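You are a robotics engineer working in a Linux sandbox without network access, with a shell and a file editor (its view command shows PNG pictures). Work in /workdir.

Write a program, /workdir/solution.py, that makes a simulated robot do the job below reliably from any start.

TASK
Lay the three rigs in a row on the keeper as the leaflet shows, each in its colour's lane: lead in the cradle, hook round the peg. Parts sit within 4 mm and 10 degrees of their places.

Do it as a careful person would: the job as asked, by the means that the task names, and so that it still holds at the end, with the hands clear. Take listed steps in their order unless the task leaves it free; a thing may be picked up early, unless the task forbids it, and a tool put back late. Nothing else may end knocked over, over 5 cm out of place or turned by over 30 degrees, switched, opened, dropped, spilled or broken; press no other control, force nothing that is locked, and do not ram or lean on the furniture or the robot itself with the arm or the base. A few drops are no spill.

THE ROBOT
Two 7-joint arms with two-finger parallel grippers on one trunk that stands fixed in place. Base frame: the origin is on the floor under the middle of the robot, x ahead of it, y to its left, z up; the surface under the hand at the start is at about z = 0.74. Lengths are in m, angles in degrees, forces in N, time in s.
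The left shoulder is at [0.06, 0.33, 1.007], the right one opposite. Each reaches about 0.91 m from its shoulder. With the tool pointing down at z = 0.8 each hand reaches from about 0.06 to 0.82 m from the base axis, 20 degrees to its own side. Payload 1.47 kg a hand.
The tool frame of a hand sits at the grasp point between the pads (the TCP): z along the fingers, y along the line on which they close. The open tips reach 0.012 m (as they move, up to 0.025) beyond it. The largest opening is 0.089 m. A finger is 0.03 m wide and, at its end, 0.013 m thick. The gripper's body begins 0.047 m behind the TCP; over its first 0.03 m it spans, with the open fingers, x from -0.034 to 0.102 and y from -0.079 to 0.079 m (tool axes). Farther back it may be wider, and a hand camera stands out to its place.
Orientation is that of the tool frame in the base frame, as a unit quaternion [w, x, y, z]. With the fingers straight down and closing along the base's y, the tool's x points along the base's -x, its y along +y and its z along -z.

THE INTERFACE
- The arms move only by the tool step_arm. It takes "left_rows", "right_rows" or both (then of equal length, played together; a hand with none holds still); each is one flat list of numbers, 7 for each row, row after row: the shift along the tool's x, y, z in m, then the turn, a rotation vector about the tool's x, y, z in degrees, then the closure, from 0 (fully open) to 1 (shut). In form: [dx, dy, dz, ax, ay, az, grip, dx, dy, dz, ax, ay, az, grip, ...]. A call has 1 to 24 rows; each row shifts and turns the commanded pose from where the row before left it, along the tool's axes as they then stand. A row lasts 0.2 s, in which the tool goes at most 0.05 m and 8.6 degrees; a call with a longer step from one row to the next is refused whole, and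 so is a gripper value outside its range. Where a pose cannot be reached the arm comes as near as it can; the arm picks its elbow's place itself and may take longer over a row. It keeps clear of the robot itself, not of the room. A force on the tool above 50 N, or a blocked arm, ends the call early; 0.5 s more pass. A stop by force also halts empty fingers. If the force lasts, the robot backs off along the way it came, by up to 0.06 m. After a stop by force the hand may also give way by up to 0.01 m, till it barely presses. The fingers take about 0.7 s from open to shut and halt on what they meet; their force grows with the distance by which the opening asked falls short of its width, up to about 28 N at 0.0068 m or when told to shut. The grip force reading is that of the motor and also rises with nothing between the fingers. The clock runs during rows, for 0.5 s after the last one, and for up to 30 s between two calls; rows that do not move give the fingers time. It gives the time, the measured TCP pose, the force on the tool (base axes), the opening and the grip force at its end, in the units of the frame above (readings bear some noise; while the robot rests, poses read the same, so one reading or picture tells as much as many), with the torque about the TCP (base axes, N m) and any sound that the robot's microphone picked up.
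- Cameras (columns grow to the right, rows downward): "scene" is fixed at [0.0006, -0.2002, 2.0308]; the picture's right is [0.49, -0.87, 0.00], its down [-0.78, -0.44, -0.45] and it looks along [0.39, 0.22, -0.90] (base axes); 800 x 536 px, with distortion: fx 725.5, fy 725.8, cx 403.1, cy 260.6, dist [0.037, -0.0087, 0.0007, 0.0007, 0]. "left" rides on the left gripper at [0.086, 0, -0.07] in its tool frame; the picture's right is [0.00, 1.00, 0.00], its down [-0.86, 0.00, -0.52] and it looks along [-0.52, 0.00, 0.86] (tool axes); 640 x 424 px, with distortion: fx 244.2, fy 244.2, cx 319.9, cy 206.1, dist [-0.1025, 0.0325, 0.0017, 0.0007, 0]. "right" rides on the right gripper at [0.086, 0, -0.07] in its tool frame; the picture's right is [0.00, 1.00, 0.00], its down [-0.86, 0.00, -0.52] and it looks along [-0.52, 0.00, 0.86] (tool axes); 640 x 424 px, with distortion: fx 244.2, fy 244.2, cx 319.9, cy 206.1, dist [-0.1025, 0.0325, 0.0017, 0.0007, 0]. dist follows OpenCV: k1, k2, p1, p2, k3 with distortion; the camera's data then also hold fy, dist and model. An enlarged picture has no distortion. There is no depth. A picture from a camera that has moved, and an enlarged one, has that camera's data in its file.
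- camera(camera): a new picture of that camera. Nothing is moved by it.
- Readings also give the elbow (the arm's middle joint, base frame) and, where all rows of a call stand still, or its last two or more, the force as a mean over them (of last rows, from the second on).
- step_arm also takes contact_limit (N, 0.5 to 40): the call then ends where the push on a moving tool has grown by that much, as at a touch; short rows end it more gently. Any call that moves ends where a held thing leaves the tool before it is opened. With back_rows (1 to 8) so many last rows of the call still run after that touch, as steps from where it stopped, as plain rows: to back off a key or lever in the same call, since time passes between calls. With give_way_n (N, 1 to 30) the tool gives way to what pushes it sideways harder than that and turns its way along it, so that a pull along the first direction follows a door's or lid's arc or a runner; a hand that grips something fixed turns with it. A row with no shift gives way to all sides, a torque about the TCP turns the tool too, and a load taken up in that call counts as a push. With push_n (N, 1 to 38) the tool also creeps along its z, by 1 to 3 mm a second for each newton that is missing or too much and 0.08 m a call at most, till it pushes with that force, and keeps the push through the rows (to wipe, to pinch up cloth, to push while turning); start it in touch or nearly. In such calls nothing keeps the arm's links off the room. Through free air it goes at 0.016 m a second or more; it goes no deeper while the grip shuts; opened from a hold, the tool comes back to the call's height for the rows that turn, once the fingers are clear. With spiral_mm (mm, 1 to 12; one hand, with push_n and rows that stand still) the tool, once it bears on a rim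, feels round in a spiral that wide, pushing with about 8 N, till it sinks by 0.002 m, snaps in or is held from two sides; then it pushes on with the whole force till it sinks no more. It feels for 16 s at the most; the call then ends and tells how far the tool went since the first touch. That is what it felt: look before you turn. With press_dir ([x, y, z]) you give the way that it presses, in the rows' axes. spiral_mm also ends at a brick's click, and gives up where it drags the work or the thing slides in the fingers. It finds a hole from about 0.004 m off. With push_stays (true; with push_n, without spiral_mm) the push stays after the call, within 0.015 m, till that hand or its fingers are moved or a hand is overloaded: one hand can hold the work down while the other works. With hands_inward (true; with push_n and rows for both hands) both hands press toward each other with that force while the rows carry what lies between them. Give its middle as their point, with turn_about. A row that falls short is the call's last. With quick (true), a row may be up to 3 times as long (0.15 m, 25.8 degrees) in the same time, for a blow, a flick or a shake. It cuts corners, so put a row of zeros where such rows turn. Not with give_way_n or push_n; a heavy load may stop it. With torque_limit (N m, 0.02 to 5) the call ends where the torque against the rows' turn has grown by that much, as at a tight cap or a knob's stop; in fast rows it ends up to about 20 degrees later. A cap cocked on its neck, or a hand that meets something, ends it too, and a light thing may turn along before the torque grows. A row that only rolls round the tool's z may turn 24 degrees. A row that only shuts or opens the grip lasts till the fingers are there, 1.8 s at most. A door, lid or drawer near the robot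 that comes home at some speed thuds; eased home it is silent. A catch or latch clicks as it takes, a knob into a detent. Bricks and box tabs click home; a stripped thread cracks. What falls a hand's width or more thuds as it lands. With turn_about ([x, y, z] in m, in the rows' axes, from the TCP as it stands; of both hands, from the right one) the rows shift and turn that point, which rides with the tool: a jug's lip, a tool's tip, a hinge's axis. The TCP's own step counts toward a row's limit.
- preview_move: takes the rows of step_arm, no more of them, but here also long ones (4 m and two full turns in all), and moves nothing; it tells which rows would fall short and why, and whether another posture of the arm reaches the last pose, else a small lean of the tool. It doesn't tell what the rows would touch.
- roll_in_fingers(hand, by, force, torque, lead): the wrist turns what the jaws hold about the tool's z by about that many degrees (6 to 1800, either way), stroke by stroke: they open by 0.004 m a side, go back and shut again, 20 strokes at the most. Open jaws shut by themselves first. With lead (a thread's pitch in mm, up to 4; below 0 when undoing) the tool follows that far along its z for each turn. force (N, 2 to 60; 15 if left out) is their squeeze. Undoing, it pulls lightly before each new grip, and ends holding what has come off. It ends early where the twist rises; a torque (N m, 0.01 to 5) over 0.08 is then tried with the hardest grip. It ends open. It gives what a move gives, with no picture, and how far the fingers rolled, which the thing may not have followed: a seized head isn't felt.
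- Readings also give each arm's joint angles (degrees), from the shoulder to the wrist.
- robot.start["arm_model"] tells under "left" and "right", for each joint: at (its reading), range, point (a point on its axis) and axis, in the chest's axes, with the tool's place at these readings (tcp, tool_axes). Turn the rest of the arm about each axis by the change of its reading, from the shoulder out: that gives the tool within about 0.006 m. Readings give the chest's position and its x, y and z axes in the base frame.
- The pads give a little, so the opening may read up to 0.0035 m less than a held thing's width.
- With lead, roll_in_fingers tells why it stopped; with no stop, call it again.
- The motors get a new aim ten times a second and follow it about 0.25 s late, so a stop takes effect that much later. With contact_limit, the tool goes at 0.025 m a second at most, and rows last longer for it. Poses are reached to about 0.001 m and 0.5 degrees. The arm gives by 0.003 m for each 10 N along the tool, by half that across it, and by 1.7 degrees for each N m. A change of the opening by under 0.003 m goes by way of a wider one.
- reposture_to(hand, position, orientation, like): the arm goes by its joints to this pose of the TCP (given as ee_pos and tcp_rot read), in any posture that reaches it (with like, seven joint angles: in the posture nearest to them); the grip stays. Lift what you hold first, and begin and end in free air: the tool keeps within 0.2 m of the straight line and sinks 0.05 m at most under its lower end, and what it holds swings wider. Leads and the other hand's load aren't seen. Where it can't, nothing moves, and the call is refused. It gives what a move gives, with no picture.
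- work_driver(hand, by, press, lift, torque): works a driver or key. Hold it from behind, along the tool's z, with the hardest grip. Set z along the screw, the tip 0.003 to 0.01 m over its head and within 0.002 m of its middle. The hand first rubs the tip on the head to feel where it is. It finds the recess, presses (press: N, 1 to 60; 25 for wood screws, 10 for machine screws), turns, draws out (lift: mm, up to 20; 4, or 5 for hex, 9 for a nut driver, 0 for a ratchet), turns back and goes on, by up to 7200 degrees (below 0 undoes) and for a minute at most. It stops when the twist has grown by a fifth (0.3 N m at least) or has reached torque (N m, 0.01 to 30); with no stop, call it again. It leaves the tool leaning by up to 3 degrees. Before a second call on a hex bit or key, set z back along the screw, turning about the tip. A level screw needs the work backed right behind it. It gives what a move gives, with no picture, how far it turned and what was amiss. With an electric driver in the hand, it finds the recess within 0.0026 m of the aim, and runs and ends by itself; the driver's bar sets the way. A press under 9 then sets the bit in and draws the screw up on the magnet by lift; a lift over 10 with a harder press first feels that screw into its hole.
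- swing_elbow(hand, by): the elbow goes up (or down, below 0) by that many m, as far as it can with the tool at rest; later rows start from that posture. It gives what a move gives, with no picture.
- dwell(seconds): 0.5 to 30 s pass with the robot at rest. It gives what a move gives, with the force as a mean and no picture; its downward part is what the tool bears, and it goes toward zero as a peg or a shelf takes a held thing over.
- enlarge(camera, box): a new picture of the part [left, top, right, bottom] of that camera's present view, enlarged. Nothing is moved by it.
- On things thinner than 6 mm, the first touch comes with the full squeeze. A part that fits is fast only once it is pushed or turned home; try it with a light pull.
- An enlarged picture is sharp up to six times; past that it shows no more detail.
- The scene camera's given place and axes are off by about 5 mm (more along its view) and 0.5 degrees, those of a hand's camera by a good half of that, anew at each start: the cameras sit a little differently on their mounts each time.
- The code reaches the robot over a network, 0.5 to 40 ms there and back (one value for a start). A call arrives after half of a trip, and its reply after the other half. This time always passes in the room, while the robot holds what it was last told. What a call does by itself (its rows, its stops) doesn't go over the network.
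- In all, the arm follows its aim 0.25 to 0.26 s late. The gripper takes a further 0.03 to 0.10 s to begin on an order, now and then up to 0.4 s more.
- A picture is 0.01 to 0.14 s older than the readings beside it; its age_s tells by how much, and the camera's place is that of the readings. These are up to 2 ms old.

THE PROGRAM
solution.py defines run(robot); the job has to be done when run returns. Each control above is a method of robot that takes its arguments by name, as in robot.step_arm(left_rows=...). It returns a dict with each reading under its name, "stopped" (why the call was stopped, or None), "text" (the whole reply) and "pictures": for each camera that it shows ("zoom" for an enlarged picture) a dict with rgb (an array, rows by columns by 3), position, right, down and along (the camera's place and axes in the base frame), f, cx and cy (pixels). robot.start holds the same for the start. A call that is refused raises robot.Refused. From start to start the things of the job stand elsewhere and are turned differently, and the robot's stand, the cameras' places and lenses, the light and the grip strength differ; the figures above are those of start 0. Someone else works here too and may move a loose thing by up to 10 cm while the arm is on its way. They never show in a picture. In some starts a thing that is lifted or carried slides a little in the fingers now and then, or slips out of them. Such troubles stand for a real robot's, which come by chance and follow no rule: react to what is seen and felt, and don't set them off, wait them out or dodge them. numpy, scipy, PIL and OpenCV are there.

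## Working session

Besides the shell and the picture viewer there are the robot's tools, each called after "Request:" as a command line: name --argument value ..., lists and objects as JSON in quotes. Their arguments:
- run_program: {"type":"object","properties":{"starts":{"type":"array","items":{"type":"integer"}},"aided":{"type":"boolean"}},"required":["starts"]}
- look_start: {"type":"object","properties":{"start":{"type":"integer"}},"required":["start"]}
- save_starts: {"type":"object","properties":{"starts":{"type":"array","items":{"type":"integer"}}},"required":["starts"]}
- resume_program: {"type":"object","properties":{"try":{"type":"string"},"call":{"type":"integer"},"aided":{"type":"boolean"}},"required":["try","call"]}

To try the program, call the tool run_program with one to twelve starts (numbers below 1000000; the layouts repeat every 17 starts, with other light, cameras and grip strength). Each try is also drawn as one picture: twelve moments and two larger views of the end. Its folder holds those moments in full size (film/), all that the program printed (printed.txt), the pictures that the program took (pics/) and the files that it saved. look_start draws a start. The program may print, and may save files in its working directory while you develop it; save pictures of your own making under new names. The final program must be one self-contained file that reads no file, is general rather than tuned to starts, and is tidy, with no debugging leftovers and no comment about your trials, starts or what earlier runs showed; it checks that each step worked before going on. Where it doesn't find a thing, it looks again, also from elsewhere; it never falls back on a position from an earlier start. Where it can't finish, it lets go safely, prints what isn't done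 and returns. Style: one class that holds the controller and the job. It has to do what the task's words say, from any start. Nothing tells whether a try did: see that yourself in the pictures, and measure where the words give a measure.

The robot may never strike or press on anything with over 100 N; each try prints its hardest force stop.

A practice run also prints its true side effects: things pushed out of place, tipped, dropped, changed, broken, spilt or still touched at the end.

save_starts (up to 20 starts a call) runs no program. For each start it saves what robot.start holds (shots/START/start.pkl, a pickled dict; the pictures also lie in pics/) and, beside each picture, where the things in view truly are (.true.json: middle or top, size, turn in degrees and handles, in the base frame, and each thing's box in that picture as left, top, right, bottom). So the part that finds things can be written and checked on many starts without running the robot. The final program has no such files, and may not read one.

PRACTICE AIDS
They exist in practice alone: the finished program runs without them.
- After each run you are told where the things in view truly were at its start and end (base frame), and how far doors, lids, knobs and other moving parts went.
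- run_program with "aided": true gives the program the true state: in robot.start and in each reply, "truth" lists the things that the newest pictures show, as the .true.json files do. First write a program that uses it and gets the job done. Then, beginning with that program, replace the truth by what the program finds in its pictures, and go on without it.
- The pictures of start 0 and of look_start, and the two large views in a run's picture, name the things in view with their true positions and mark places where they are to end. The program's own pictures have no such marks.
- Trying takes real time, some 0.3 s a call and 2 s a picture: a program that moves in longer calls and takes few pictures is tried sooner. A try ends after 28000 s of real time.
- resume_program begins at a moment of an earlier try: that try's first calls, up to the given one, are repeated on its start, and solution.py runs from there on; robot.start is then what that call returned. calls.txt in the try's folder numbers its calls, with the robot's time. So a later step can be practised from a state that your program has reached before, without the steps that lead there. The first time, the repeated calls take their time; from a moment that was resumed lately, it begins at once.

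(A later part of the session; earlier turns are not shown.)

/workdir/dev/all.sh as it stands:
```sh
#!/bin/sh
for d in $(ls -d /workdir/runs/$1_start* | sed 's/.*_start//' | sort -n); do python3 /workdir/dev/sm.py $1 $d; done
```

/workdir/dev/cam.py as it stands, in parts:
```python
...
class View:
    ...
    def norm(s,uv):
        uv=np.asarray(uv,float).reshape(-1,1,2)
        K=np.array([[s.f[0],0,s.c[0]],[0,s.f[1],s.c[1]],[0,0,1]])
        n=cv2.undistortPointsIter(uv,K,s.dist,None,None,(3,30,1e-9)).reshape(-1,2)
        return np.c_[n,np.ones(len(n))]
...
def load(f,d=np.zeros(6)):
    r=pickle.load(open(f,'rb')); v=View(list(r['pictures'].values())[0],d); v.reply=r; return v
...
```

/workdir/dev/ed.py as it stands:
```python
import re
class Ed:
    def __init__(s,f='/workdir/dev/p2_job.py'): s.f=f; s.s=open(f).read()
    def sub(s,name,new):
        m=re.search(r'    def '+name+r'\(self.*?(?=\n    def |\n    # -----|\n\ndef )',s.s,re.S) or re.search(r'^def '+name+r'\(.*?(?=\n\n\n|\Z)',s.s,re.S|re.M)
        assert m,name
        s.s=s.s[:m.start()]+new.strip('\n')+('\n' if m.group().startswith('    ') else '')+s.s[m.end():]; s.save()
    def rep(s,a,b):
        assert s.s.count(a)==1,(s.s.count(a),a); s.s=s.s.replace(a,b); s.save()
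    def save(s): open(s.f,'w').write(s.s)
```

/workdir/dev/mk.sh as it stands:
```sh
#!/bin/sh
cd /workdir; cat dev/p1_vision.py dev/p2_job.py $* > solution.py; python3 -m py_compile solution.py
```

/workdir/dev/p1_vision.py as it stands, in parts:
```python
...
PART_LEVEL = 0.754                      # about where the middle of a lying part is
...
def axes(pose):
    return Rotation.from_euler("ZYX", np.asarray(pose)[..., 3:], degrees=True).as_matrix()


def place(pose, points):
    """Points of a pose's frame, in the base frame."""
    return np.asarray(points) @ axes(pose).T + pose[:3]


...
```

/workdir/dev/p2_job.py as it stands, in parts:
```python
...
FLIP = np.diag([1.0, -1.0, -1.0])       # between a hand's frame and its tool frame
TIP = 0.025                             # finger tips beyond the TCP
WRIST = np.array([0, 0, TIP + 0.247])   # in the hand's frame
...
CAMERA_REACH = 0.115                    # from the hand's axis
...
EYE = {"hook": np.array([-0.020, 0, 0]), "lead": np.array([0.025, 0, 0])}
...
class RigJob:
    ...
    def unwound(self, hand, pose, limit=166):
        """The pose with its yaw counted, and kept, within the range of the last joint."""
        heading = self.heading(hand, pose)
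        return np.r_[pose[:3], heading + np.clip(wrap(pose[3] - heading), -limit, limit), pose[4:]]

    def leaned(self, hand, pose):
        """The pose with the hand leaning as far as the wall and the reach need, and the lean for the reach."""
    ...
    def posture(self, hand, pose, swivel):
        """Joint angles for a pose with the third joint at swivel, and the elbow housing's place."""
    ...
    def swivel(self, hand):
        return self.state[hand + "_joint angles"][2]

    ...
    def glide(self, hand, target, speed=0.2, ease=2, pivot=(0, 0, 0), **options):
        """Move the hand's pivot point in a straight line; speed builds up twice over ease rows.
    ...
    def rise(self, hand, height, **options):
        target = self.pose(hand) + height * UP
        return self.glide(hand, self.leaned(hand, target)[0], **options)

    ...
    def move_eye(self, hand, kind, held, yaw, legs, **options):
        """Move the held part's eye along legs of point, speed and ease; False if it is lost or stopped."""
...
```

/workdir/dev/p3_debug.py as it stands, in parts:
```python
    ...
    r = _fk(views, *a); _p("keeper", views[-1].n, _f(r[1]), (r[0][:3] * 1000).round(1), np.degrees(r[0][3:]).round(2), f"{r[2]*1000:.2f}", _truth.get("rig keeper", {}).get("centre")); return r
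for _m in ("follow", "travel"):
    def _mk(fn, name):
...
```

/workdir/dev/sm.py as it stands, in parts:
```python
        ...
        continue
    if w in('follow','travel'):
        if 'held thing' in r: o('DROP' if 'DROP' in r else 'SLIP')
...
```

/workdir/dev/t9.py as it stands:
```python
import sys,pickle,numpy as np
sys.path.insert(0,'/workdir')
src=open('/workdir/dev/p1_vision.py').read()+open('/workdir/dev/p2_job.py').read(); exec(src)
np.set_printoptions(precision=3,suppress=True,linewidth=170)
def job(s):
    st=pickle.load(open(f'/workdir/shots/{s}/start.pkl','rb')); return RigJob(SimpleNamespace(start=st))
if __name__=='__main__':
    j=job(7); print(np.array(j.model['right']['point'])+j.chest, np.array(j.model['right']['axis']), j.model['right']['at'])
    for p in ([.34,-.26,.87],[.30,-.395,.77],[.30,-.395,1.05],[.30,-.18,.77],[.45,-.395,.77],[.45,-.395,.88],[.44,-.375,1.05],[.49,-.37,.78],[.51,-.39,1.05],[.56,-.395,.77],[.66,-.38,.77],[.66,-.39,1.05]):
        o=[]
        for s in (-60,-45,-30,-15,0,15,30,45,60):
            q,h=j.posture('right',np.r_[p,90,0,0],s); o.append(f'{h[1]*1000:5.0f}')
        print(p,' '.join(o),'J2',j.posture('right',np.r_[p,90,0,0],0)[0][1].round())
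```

View /workdir/start0/pics/000_scene.png

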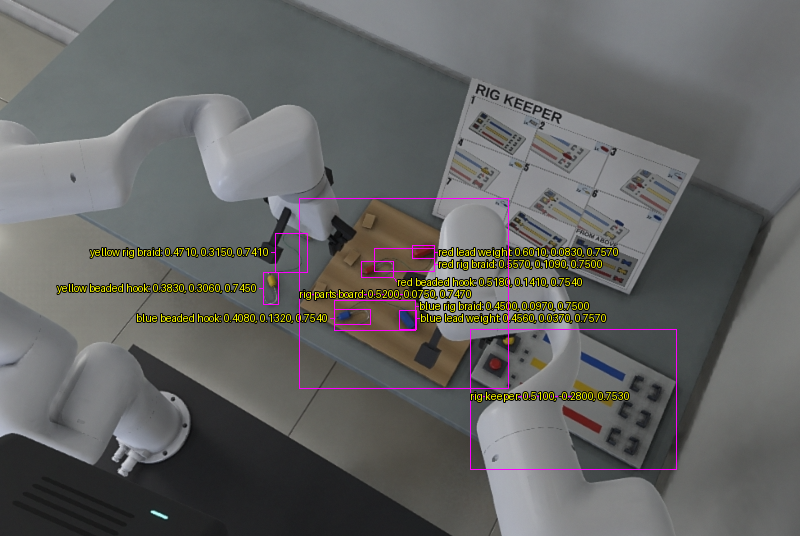

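```bash
cd /workdir; cp dev/p2_job.py dev/p2_c8.py; cp dev/p1_vision.py dev/p1_c8.py; python3 - <<'E'
import sys; sys.path.insert(0,'dev')
from ed import Ed
e=Ed()
e.sub('travel','''
    def travel(self, hand, target, swivel):
        """Go through free air by the joints, which also sets the elbow's lean.

        Such a way bulges, so it is taken in short legs near the wall.
        """
        start, end = self.unwound(hand, self.pose(hand), 180), self.unwound(hand, self.leaned(hand, target)[0])
        by_wall = min(place(pose, WRIST)[1] for pose in (start, end)) < self.wall + 0.2
        legs = 1 + by_wall * int(np.linalg.norm(end[:3] - start[:3]) / 0.14)
        path = np.linspace(np.r_[start, self.swivel(hand)], np.r_[end, swivel], legs + 1)
        return all(self.reposture(hand, each[:6], each[6]) for each in path[1:])

    def reposture(self, hand, target, swivel):
        target = self.unwound(hand, self.leaned(hand, target)[0])
        joints, _ = self.posture(hand, target, swivel)
        x, y, z, w = Rotation.from_matrix(axes(target) @ FLIP).as_quat().tolist()
        try:
            self.state = self.robot.reposture_to(hand=hand, position=place(target, [0, 0, TIP]).tolist(),
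                                                 orientation=[w, x, y, z], like=joints.tolist())
        except self.robot.Refused:
            return self.glide(hand, target)
        return not self.state["stopped"]
''')
e.sub('turn_to','''
    def turn_to(self, hand, yaw):
        """Turn the hand by its last joint alone, far enough from the wall for its camera to pass."""
        if np.ptp(self.sweep(hand, yaw)) > 35:
            pose = self.pose(hand)
            if pose[1] < self.turning_line(hand, yaw):
                pose[1] = self.turning_line(hand, yaw)
                self.glide(hand, pose, speed=0.08)
            self.travel(hand, np.r_[pose[:3], yaw, pose[4:]], self.swivel(hand))
''')
e.rep('''        return y > self.wall + 0.015 and x < max(self.leaflet, pose[0] + 0.04)
''','''        return y > self.wall + CAMERA_GAP and x < max(self.leaflet, pose[0] + 0.04)

    def sweep(self, hand, yaw):
        """The yaws that the hand passes as it turns to this one."""
        pose = self.pose(hand)
        return np.linspace(self.unwound(hand, pose, 180)[3], self.unwound(hand, np.r_[pose[:3], yaw, pose[4:]])[3], 19)

    def turning_line(self, hand, yaw):
        """The least y of the hand at which its camera stays off the wall all through that turn."""
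        return self.wall + CAMERA_GAP - CAMERA_REACH * np.sin(np.radians(self.sweep(hand, yaw))).min()
''')
e.rep('''CAMERA_REACH = 0.115                    # from the hand's axis
''','''CAMERA_REACH = 0.115                    # from the hand's axis
CAMERA_GAP = 0.015                      # least distance from the camera to the wall
''')
e.sub('lift_and_turn','''
    def lift_and_turn(self, hand, yaw):
        """Lift the held part and turn it; for a wide turn, so high that its braid hangs below the fingers."""
        height = 0.04 if np.ptp(self.sweep(hand, yaw)) < 100 else 0.13
        self.rise(hand, PART_LEVEL + height - self.pose(hand)[2], speed=0.06)
        self.turn_to(hand, yaw)
''')
e.rep('''        self.at[colour], self.seated[colour] = {}, set()
        if not self.move_eye(hand, kind, held, self.pose(hand)[3],''','''        below[1] = max(below[1], self.turning_line(hand, yaw) + abs(EYE[kind][0]))
        self.at[colour], self.seated[colour] = {}, set()
        if not self.move_eye(hand, kind, held, self.pose(hand)[3],''')
e.rep('''                    18 if kind == "hook" else 9):''','''                    18 if kind == "hook" else 7.5):''')
E
grep -n "7.5):" dev/p2_job.py; sed -i 's/for _m in ("follow", "travel"):/for _m in ("follow", "reposture"):/' dev/p3_debug.py; sed -i "s/w in('follow','travel')/w in('follow','travel','reposture')/" dev/sm.py
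python3 - <<'E'
import glob,re,numpy as np
# measured roll vs. true tilt in checks of leads
rows=[]
for f in sorted(glob.glob('/workdir/runs/02[2-5]_start*/log.txt')):
    L=open(f).read().split('\n'); st=[]; last=None
    for l in L:
        m=re.match(r' *([\d.]+) +(\S+) ?(.*)',l)
        if not m: continue
        if m[2]=='check': cur=m[3]
        if m[2]=='fit' and 'lead' in m[3] and 'TRUE' in m[3]:
            p=[float(x) for x in re.search(r'lead \[([^]]*)\]',m[3])[1].split()]
            t=float(m[3].split(' t')[-1])
            if p[1]<-0.39 and p[2]>0.757 and abs(abs(p[3])-90)<4 and min(t,180-t)<15 and m[3].count(',')>=1: rows.append((min(t,180-t),p[4],p[5]))
rows=np.array(rows); print(len(rows))
for t in sorted(set(rows[:,0])):
    r=rows[rows[:,0]==t]; print(t,len(r),'roll',np.round(np.sort(np.abs(r[:,2])),1)[[0,len(r)//2,-1]],'pitch',np.abs(r[:,1]).max())
E
```

```text
784:                    18 if kind == "hook" else 7.5):
43
0.0 33 roll [0.2 1.9 3.2] pitch 2.6
7.0 4 roll [6.1 7.3 8.3] pitch 1.4
8.0 1 roll [7.7 7.7 7.7] pitch 0.2
11.0 1 roll [10.5 10.5 10.5] pitch 0.8
14.0 4 roll [12.  13.8 14.4] pitch 1.6
```

```bash
cd /workdir; sed -i 's/18 if kind == "hook" else 7.5):/18 if kind == "hook" else 8):/' dev/p2_job.py; dev/mk.sh dev/p3_debug.py; python3 - <<'E'
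import sys; sys.path.insert(0,'dev')
from t9 import *
j=job(21 if False else 4); j.wall=-0.49
# offline check of the legs of travel
calls=[]
j.reposture=lambda hand,t,s: calls.append((t.round(3),round(s,1))) or True
print(j.pose('right'), j.swivel('right'))
j.travel('right',np.array([.55,-.365,.9,90,0,0]),-15); [print(c) for c in calls]
print(j.sweep('right',-120).round(), j.turning_line('right',-120), j.turning_line('right',90))
E
```

```text
[  0.41   -0.215   1.046 180.      0.      0.   ] -8.6
(array([  0.48 ,  -0.29 ,   0.973, 135.   ,   0.   ,   0.   ]), np.float64(-11.8))
(array([ 0.55 , -0.365,  0.9  , 90.   ,  0.   ,  0.   ]), np.float64(-15.0))
[ 180.  163.  147.  130.  113.   97.   80.   63.   47.   30.   13.   -3.  -20.  -37.  -53.  -70.  -87. -103. -120.] -0.36019456179880416 -0.475
```

Request:
run_program --starts '[24,33,28,19]' --aided true

```text
start 24: the program ran to its end; ended at 870 s after 617 calls; force stops 0; side effects: none; picture: runs/026_start24/film.png
truly, at the start (base frame, m): red beaded hook middle [0.541, 0.171, 0.754], turned -140.0 degrees; red lead weight middle [0.596, 0.085, 0.757], turned -20.0 degrees; yellow beaded hook middle [0.342, 0.203, 0.745], turned 134.0 degrees; yellow lead weight middle [0.439, 0.095, 0.757], turned -145.0 degrees; blue beaded hook middle [0.464, 0.178, 0.754], turned -36.0 degrees; blue lead weight middle [0.46, 0.04, 0.757], turned -151.0 degrees; yellow rig braid middle [0.385, 0.159, 0.745]; blue rig braid middle [0.51, 0.097, 0.75]; red rig braid middle [0.558, 0.11, 0.75]; rig parts board middle [0.539, 0.097, 0.747], turned -91.0 degrees; rig keeper middle [0.51, -0.28, 0.753], turned -90.0 degrees
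truly, at the end (base frame, m): red beaded hook middle [0.457, -0.164, 0.759], turned -91.0 degrees; red lead weight middle [0.447, -0.398, 0.76], turned -90.0 degrees; yellow beaded hook middle [0.512, -0.164, 0.759], turned -90.0 degrees; yellow lead weight middle [0.504, -0.397, 0.76], turned -90.0 degrees; blue beaded hook middle [0.567, -0.164, 0.759], turned -89.0 degrees; blue lead weight middle [0.558, -0.397, 0.76], turned -91.0 degrees
t 869.7 pics 100 {'red': ['hook', 'lead'], 'yellow': ['hook', 'lead'], 'blue': ['hook', 'lead']}

start 33: the program ran to its end; ended at 638 s after 464 calls; force stops 0; side effects: none; picture: runs/026_start33/film.png
truly, at the start (base frame, m): red beaded hook middle [0.381, 0.148, 0.754], turned 153.0 degrees; red lead weight middle [0.448, 0.037, 0.757], turned -93.0 degrees; yellow beaded hook middle [0.398, 0.21, 0.75], turned 120.0 degrees; yellow lead weight middle [0.503, 0.062, 0.753], turned -27.0 degrees; blue beaded hook middle [0.261, 0.09, 0.754], turned 121.0 degrees; blue lead weight middle [0.31, -0.012, 0.757], turned 156.0 degrees; yellow rig braid middle [0.428, 0.153, 0.748]; rig parts board middle [0.351, 0.023, 0.747], turned -91.0 degrees; blue rig braid middle [0.314, 0.066, 0.75]; red rig braid middle [0.396, 0.094, 0.75]; rig keeper middle [0.36, -0.33, 0.753], turned -90.0 degrees
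truly, at the end (base frame, m): red beaded hook middle [0.307, -0.214, 0.759], turned -92.0 degrees; red lead weight middle [0.298, -0.447, 0.76], turned -90.0 degrees; yellow beaded hook middle [0.362, -0.214, 0.759], turned -89.0 degrees; yellow lead weight middle [0.353, -0.447, 0.76], turned -90.0 degrees; blue beaded hook middle [0.417, -0.215, 0.759], turned -91.0 degrees; blue lead weight middle [0.408, -0.448, 0.76], turned -92.0 degrees
t 637.9 pics 80 {'red': ['hook', 'lead'], 'yellow': ['hook', 'lead'], 'blue': ['hook', 'lead']}

start 28: the program ran to its end; ended at 765 s after 535 calls; force stops 0; side effects: none; picture: runs/026_start28/film.png
truly, at the start (base frame, m): red beaded hook middle [0.567, 0.1, 0.753], turned -155.0 degrees; red lead weight middle [0.479, -0.115, 0.757], turned -43.0 degrees; yellow beaded hook middle [0.25, 0.07, 0.75], turned 86.0 degrees; yellow lead weight middle [0.287, -0.073, 0.757], turned 174.0 degrees; blue beaded hook middle [0.289, 0.038, 0.754], turned 140.0 degrees; blue lead weight middle [0.352, 0.016, 0.757], turned 92.0 degrees; rig keeper middle [0.36, -0.33, 0.753], turned -90.0 degrees; blue rig braid middle [0.327, 0.046, 0.75]; rig parts board middle [0.401, 0.018, 0.747], turned -88.0 degrees; red rig braid middle [0.497, -0.004, 0.751]; rig leaflet middle [0.716, -0.256, 0.873], turned -93.0 degrees; yellow rig braid middle [0.298, 0.017, 0.75]
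truly, at the end (base frame, m): red beaded hook middle [0.308, -0.214, 0.759], turned -91.0 degrees; red lead weight middle [0.299, -0.448, 0.76], turned -90.0 degrees; yellow beaded hook middle [0.362, -0.214, 0.759], turned -90.0 degrees; yellow lead weight middle [0.354, -0.447, 0.76], turned -91.0 degrees; blue beaded hook middle [0.417, -0.214, 0.759], turned -92.0 degrees; blue lead weight middle [0.408, -0.448, 0.76], turned -90.0 degrees
t 765.3 pics 89 {'red': ['hook', 'lead'], 'yellow': ['hook', 'lead'], 'blue': ['hook', 'lead']}

start 19: the program ran to its end; ended at 860 s after 614 calls; force stops 0; side effects: none; picture: runs/026_start19/film.png
truly, at the start (base frame, m): red beaded hook middle [0.513, -0.115, 0.751], turned 146.0 degrees; red lead weight middle [0.558, 0.07, 0.748], turned -164.0 degrees; yellow beaded hook middle [0.35, 0.03, 0.754], turned -2.0 degrees; yellow lead weight middle [0.357, -0.115, 0.757], turned 31.0 degrees; blue beaded hook middle [0.562, 0.144, 0.745], turned 179.0 degrees; blue lead weight middle [0.525, -0.027, 0.748], turned 74.0 degrees; rig parts board middle [0.372, 0.002, 0.747], turned -93.0 degrees; yellow rig braid middle [0.36, -0.059, 0.75]; rig keeper middle [0.36, -0.38, 0.753], turned -90.0 degrees; blue rig braid middle [0.52, 0.052, 0.743]; red rig braid middle [0.526, -0.002, 0.747]; rig leaflet middle [0.719, -0.201, 0.873], turned -90.0 degrees
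truly, at the end (base frame, m): red beaded hook middle [0.307, -0.264, 0.759], turned -89.0 degrees; red lead weight middle [0.298, -0.498, 0.76], turned -89.0 degrees; yellow beaded hook middle [0.362, -0.264, 0.759], turned -91.0 degrees; yellow lead weight middle [0.353, -0.497, 0.76], turned -90.0 degrees; blue beaded hook middle [0.417, -0.264, 0.759], turned -91.0 degrees; blue lead weight middle [0.408, -0.497, 0.76], turned -90.0 degrees
t 859.8 pics 99 {'red': ['hook', 'lead'], 'yellow': ['hook', 'lead'], 'blue': ['hook', 'lead']}
```

```bash
cd /workdir; dev/all.sh 026
```

```text
19: cal-right |29 survey:r |41 fetch:rh |105 lead:r ring-60/t60 shift |137 fetch:rh |193 lead:r ring0/t180 ok[91 t180] |233 hook:r ok[91 t0] ok[91 t180] |284 survey:y |299 fetch:yh |354 lead:y ring-60/t120 shift |388 fetch:yh |440 lead:y ring0/t180 ok[90 t180] |482 hook:y ok[89 t0] ok[90 t180] |539 survey:b |554 fetch:bh |615 lead:b ring-60/t132 shift |651 fetch:bh |706 lead:b ring0/t180 ok[90 t180] |746 hook:b ok[89 t0] ok[90 t180] ok[91 t180] ok[91 t0] ok[90 t180] ok[89 t0] ok[90 t180] ok[89 t0] END 856
24: cal-right |28 survey:r |41 fetch:rh |102 lead:r ring0/t0 ok[90 t0] |148 hook:r abandon |166 hook:r ok[89 t0] ok[90 t0] |220 survey:y |236 fetch:yh |298 lead:y ring-60/t60 shift |332 fetch:yh |388 lead:y ring0/t0 SLIP shift |422 survey:y |431 lead:y ring-60/t60 shift |463 fetch:yh |534 lead:y ring0/t0 ok[90 t7] |582 hook:y ok[90 t0] ok[90 t6] |638 survey:b |653 fetch:bh |710 lead:b ring0/t0 ok[90 t0] |751 hook:b ok[91 t0] ok[89 t0] ok[90 t0] ok[89 t0] ok[90 t0] ok[90 t0] ok[89 t0] ok[91 t0] END 864
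28: cal-right |27 survey:r |41 fetch:rh |102 lead:r ring0/t0 ok[90 t0] |149 hook:r ok[89 t0] ok[90 t0] |204 survey:y ON:29yes |219 fetch:bh aside |274 survey:y |284 fetch:yh |348 lead:y ring60/t120 shift |386 fetch:yh |441 lead:y ring0/t180 ok[90 t180] |482 hook:y ok[90 t0] ok[89 t180] |538 survey:b |551 fetch:bh |613 lead:b ring0/t180 ok[90 t180] |654 hook:b ok[88 t0] ok[90 t180] ok[90 t0] ok[89 t0] ok[89 t180] ok[90 t0] ok[90 t180] ok[88 t0] END 759
33: cal-right |27 survey:r |40 fetch:rh SIDE(v11) shift |72 fetch:rh |128 lead:r ring0/t0 ok[90 t0] |169 hook:r ok[88 t0] ok[90 t0] |218 survey:y |233 fetch:yh |297 lead:y ring0/t0 ok[90 t0] |342 hook:y ok[91 t0] ok[90 t0] |401 survey:b |416 fetch:bh |478 lead:b ring0/t180 ok[88 t180] |521 hook:b ok[89 t0] ok[88 t180] ok[90 t0] ok[88 t0] ok[90 t0] ok[91 t0] ok[88 t180] ok[89 t0] END 631
```

View /workdir/runs/026_start19/film.png

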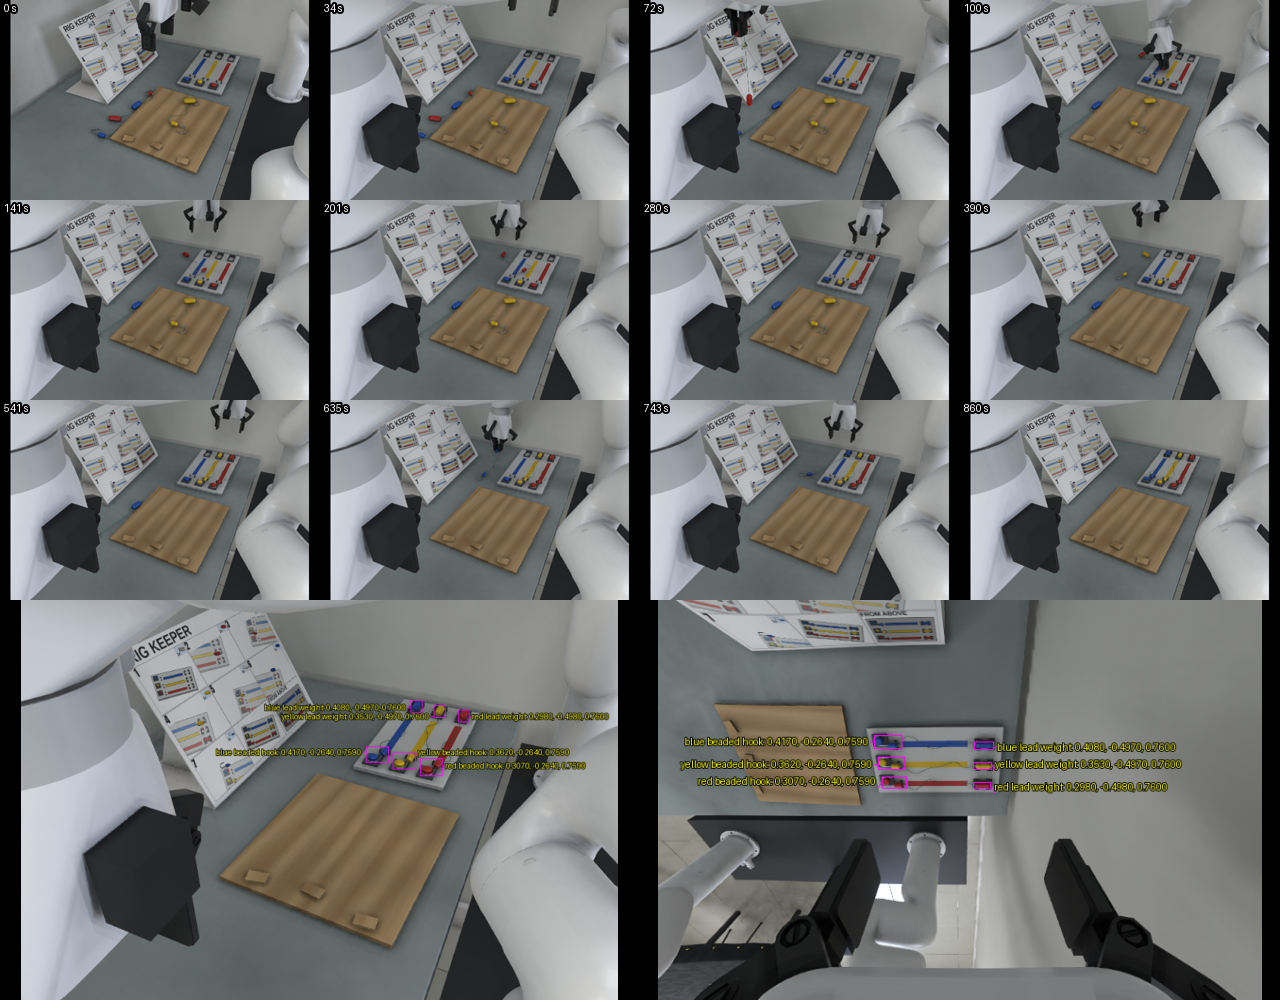

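```bash
cd /workdir; ls runs/026_start19/film | tail -5; ls runs/026_start19/pics | tail -3; python3 - <<'E'
import cv2,glob,numpy as np,pickle
ims=[]
for s in (19,24,28,33):
    f=sorted(glob.glob(f'runs/026_start{s}/film/*'))
    im=cv2.imread(f'runs/026_start{s}/film.png'); ims.append(cv2.resize(im[690:840,820:1060],None,fx=3,fy=3,interpolation=cv2.INTER_CUBIC))
cv2.imwrite('/tmp/m.png',np.vstack([np.hstack(ims[:2]),np.hstack(ims[2:])]))
E
ls /workdir/pics | head -20
```

```text
07_390s.png
08_541s.png
09_635s.png
10_743s.png
11_860s.png
661_zoom.png
664_zoom.json
664_zoom.png
a.png
b.png
k.png
leaf.png
m1.png
m2.png
o.png
```

View /tmp/m.png

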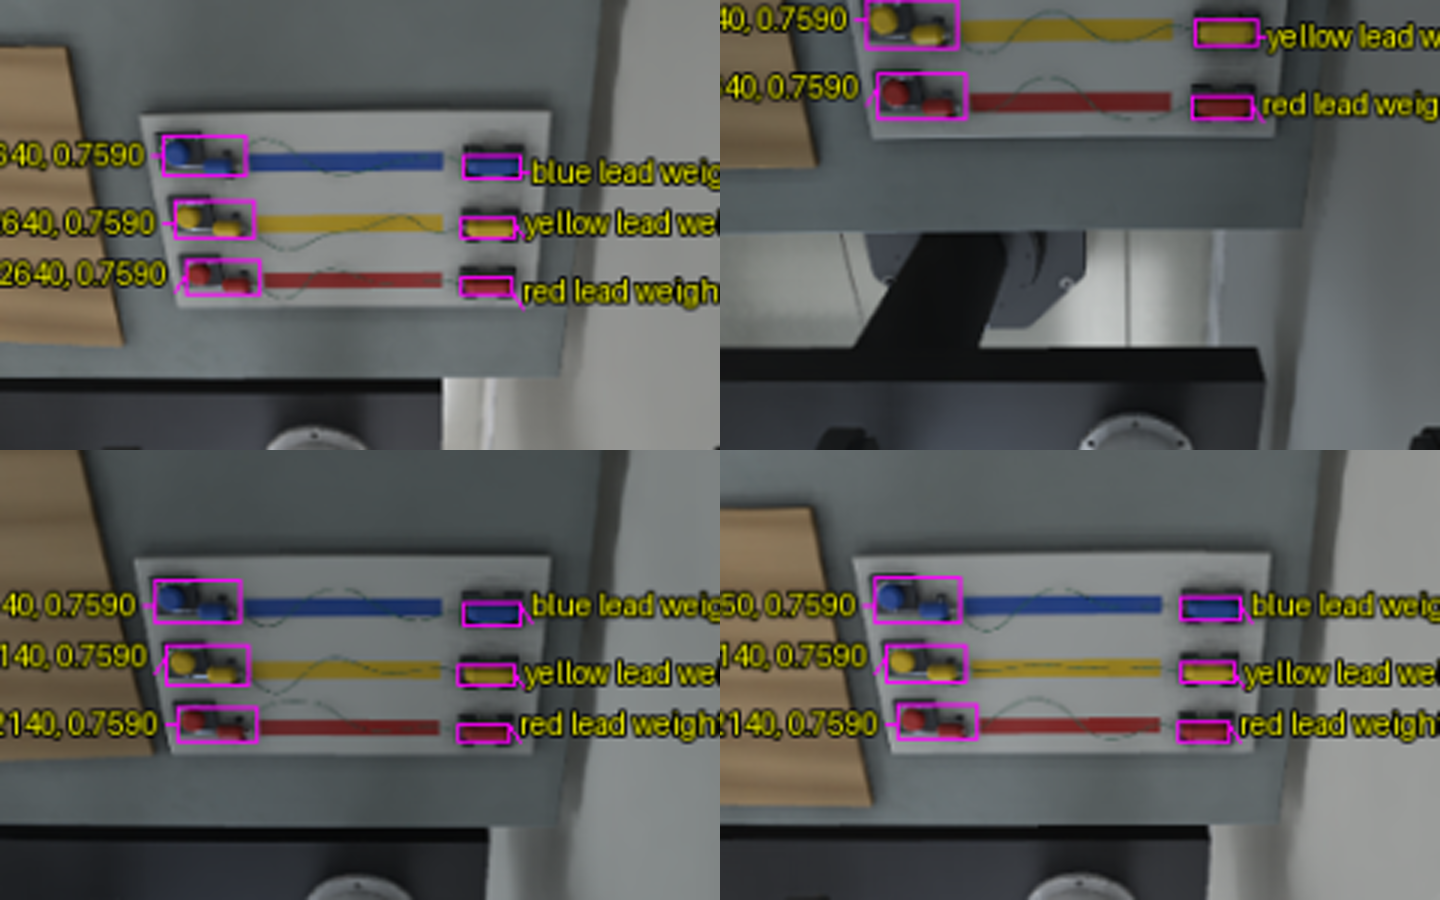

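View /workdir/pics/leaf.png

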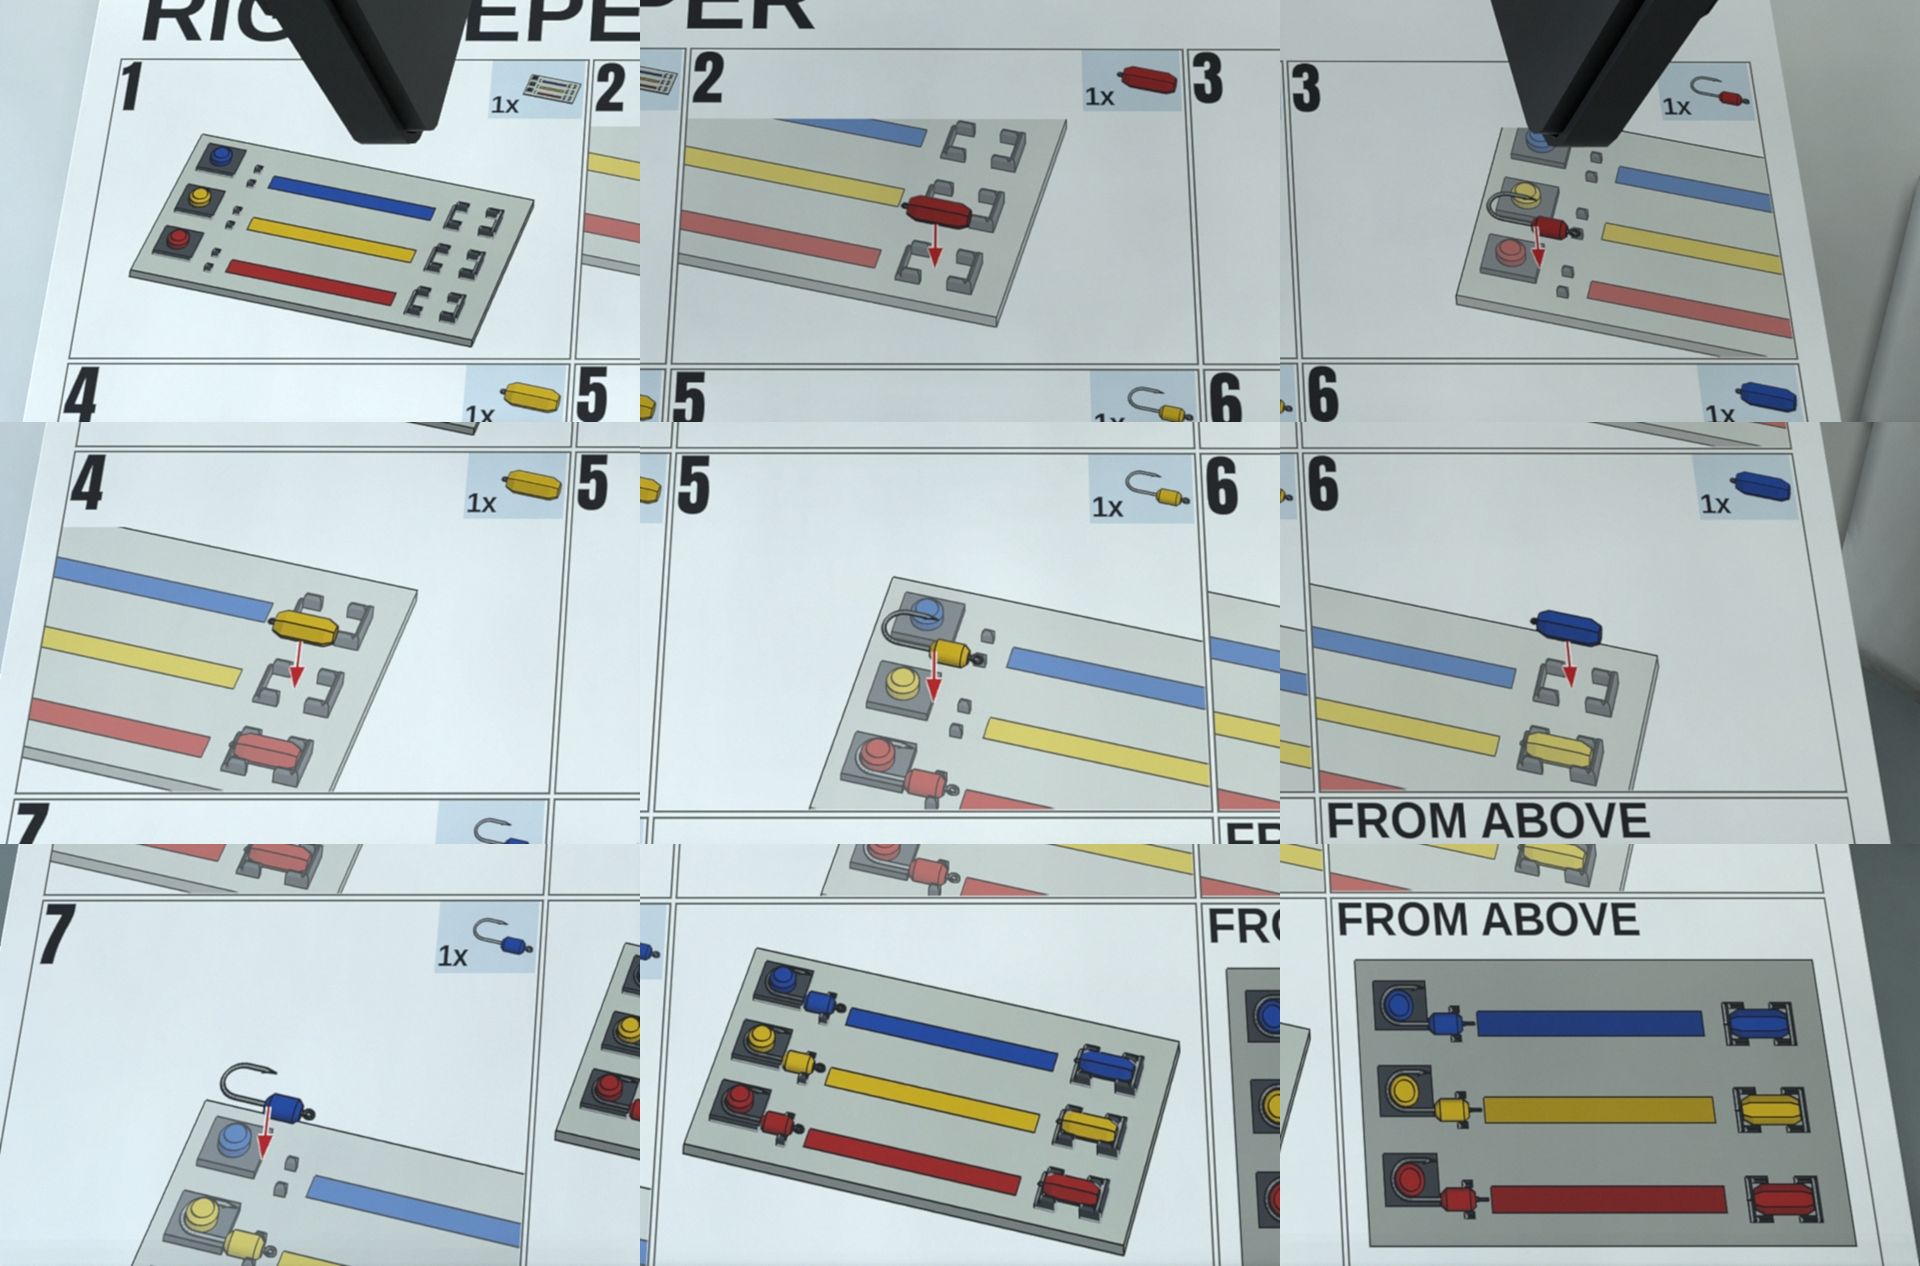

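```bash
cd /workdir; cat dev/raw.py; python3 dev/raw.py 026_33 73 74 75 76; python3 - <<'E'
import pickle
p=pickle.load(open('/workdir/runs/026_start33/v076.pkl','rb'))
for t in p[3]:
    if 'braid' in t['name']: print(t)
E
```

```text
# raw views side by side: raw.py out run n [n ...]
import sys,pickle,cv2,numpy as np
ims=[]
run=sys.argv[1]
for a in sys.argv[2:]:
    if '_' in a: run=a; continue
    r,s=run.split('_')
    p=pickle.load(open(f'/workdir/runs/{r}_start{s}/v{int(a):03d}.pkl','rb'))[0]['rgb'][...,::-1]
    p=cv2.resize(p,(900,int(900*p.shape[0]/p.shape[1])),interpolation=cv2.INTER_CUBIC)[:596]
    p=np.pad(p,((0,596-p.shape[0]),(0,0),(0,0))).copy()
    cv2.putText(p,f'{run} {a}',(5,20),0,0.6,(0,255,255),2); ims.append(p)
if len(ims)%2: ims.append(np.zeros_like(ims[0]))
cv2.imwrite('/tmp/m.png',np.vstack([np.hstack(ims[i:i+2]) for i in range(0,len(ims),2)]))
{'name': 'yellow rig braid', 'centre': [0.354, -0.324, 0.754], 'corners': [[0.357, -0.238, 0.756], [0.353, -0.424, 0.76], [0.353, -0.424, 0.76], [0.358, -0.238, 0.759]], 'top_z': 0.762}
{'name': 'red rig braid', 'centre': [0.304, -0.334, 0.753], 'corners': [[0.298, -0.424, 0.76], [0.298, -0.424, 0.76], [0.297, -0.247, 0.759], [0.297, -0.247, 0.759]], 'top_z': 0.76}
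{'name': 'blue rig braid', 'centre': [0.406, -0.33, 0.753], 'corners': [[0.39, -0.257, 0.753], [0.409, -0.425, 0.76], [0.409, -0.425, 0.76], [0.407, -0.249, 0.759]], 'top_z': 0.76}
```

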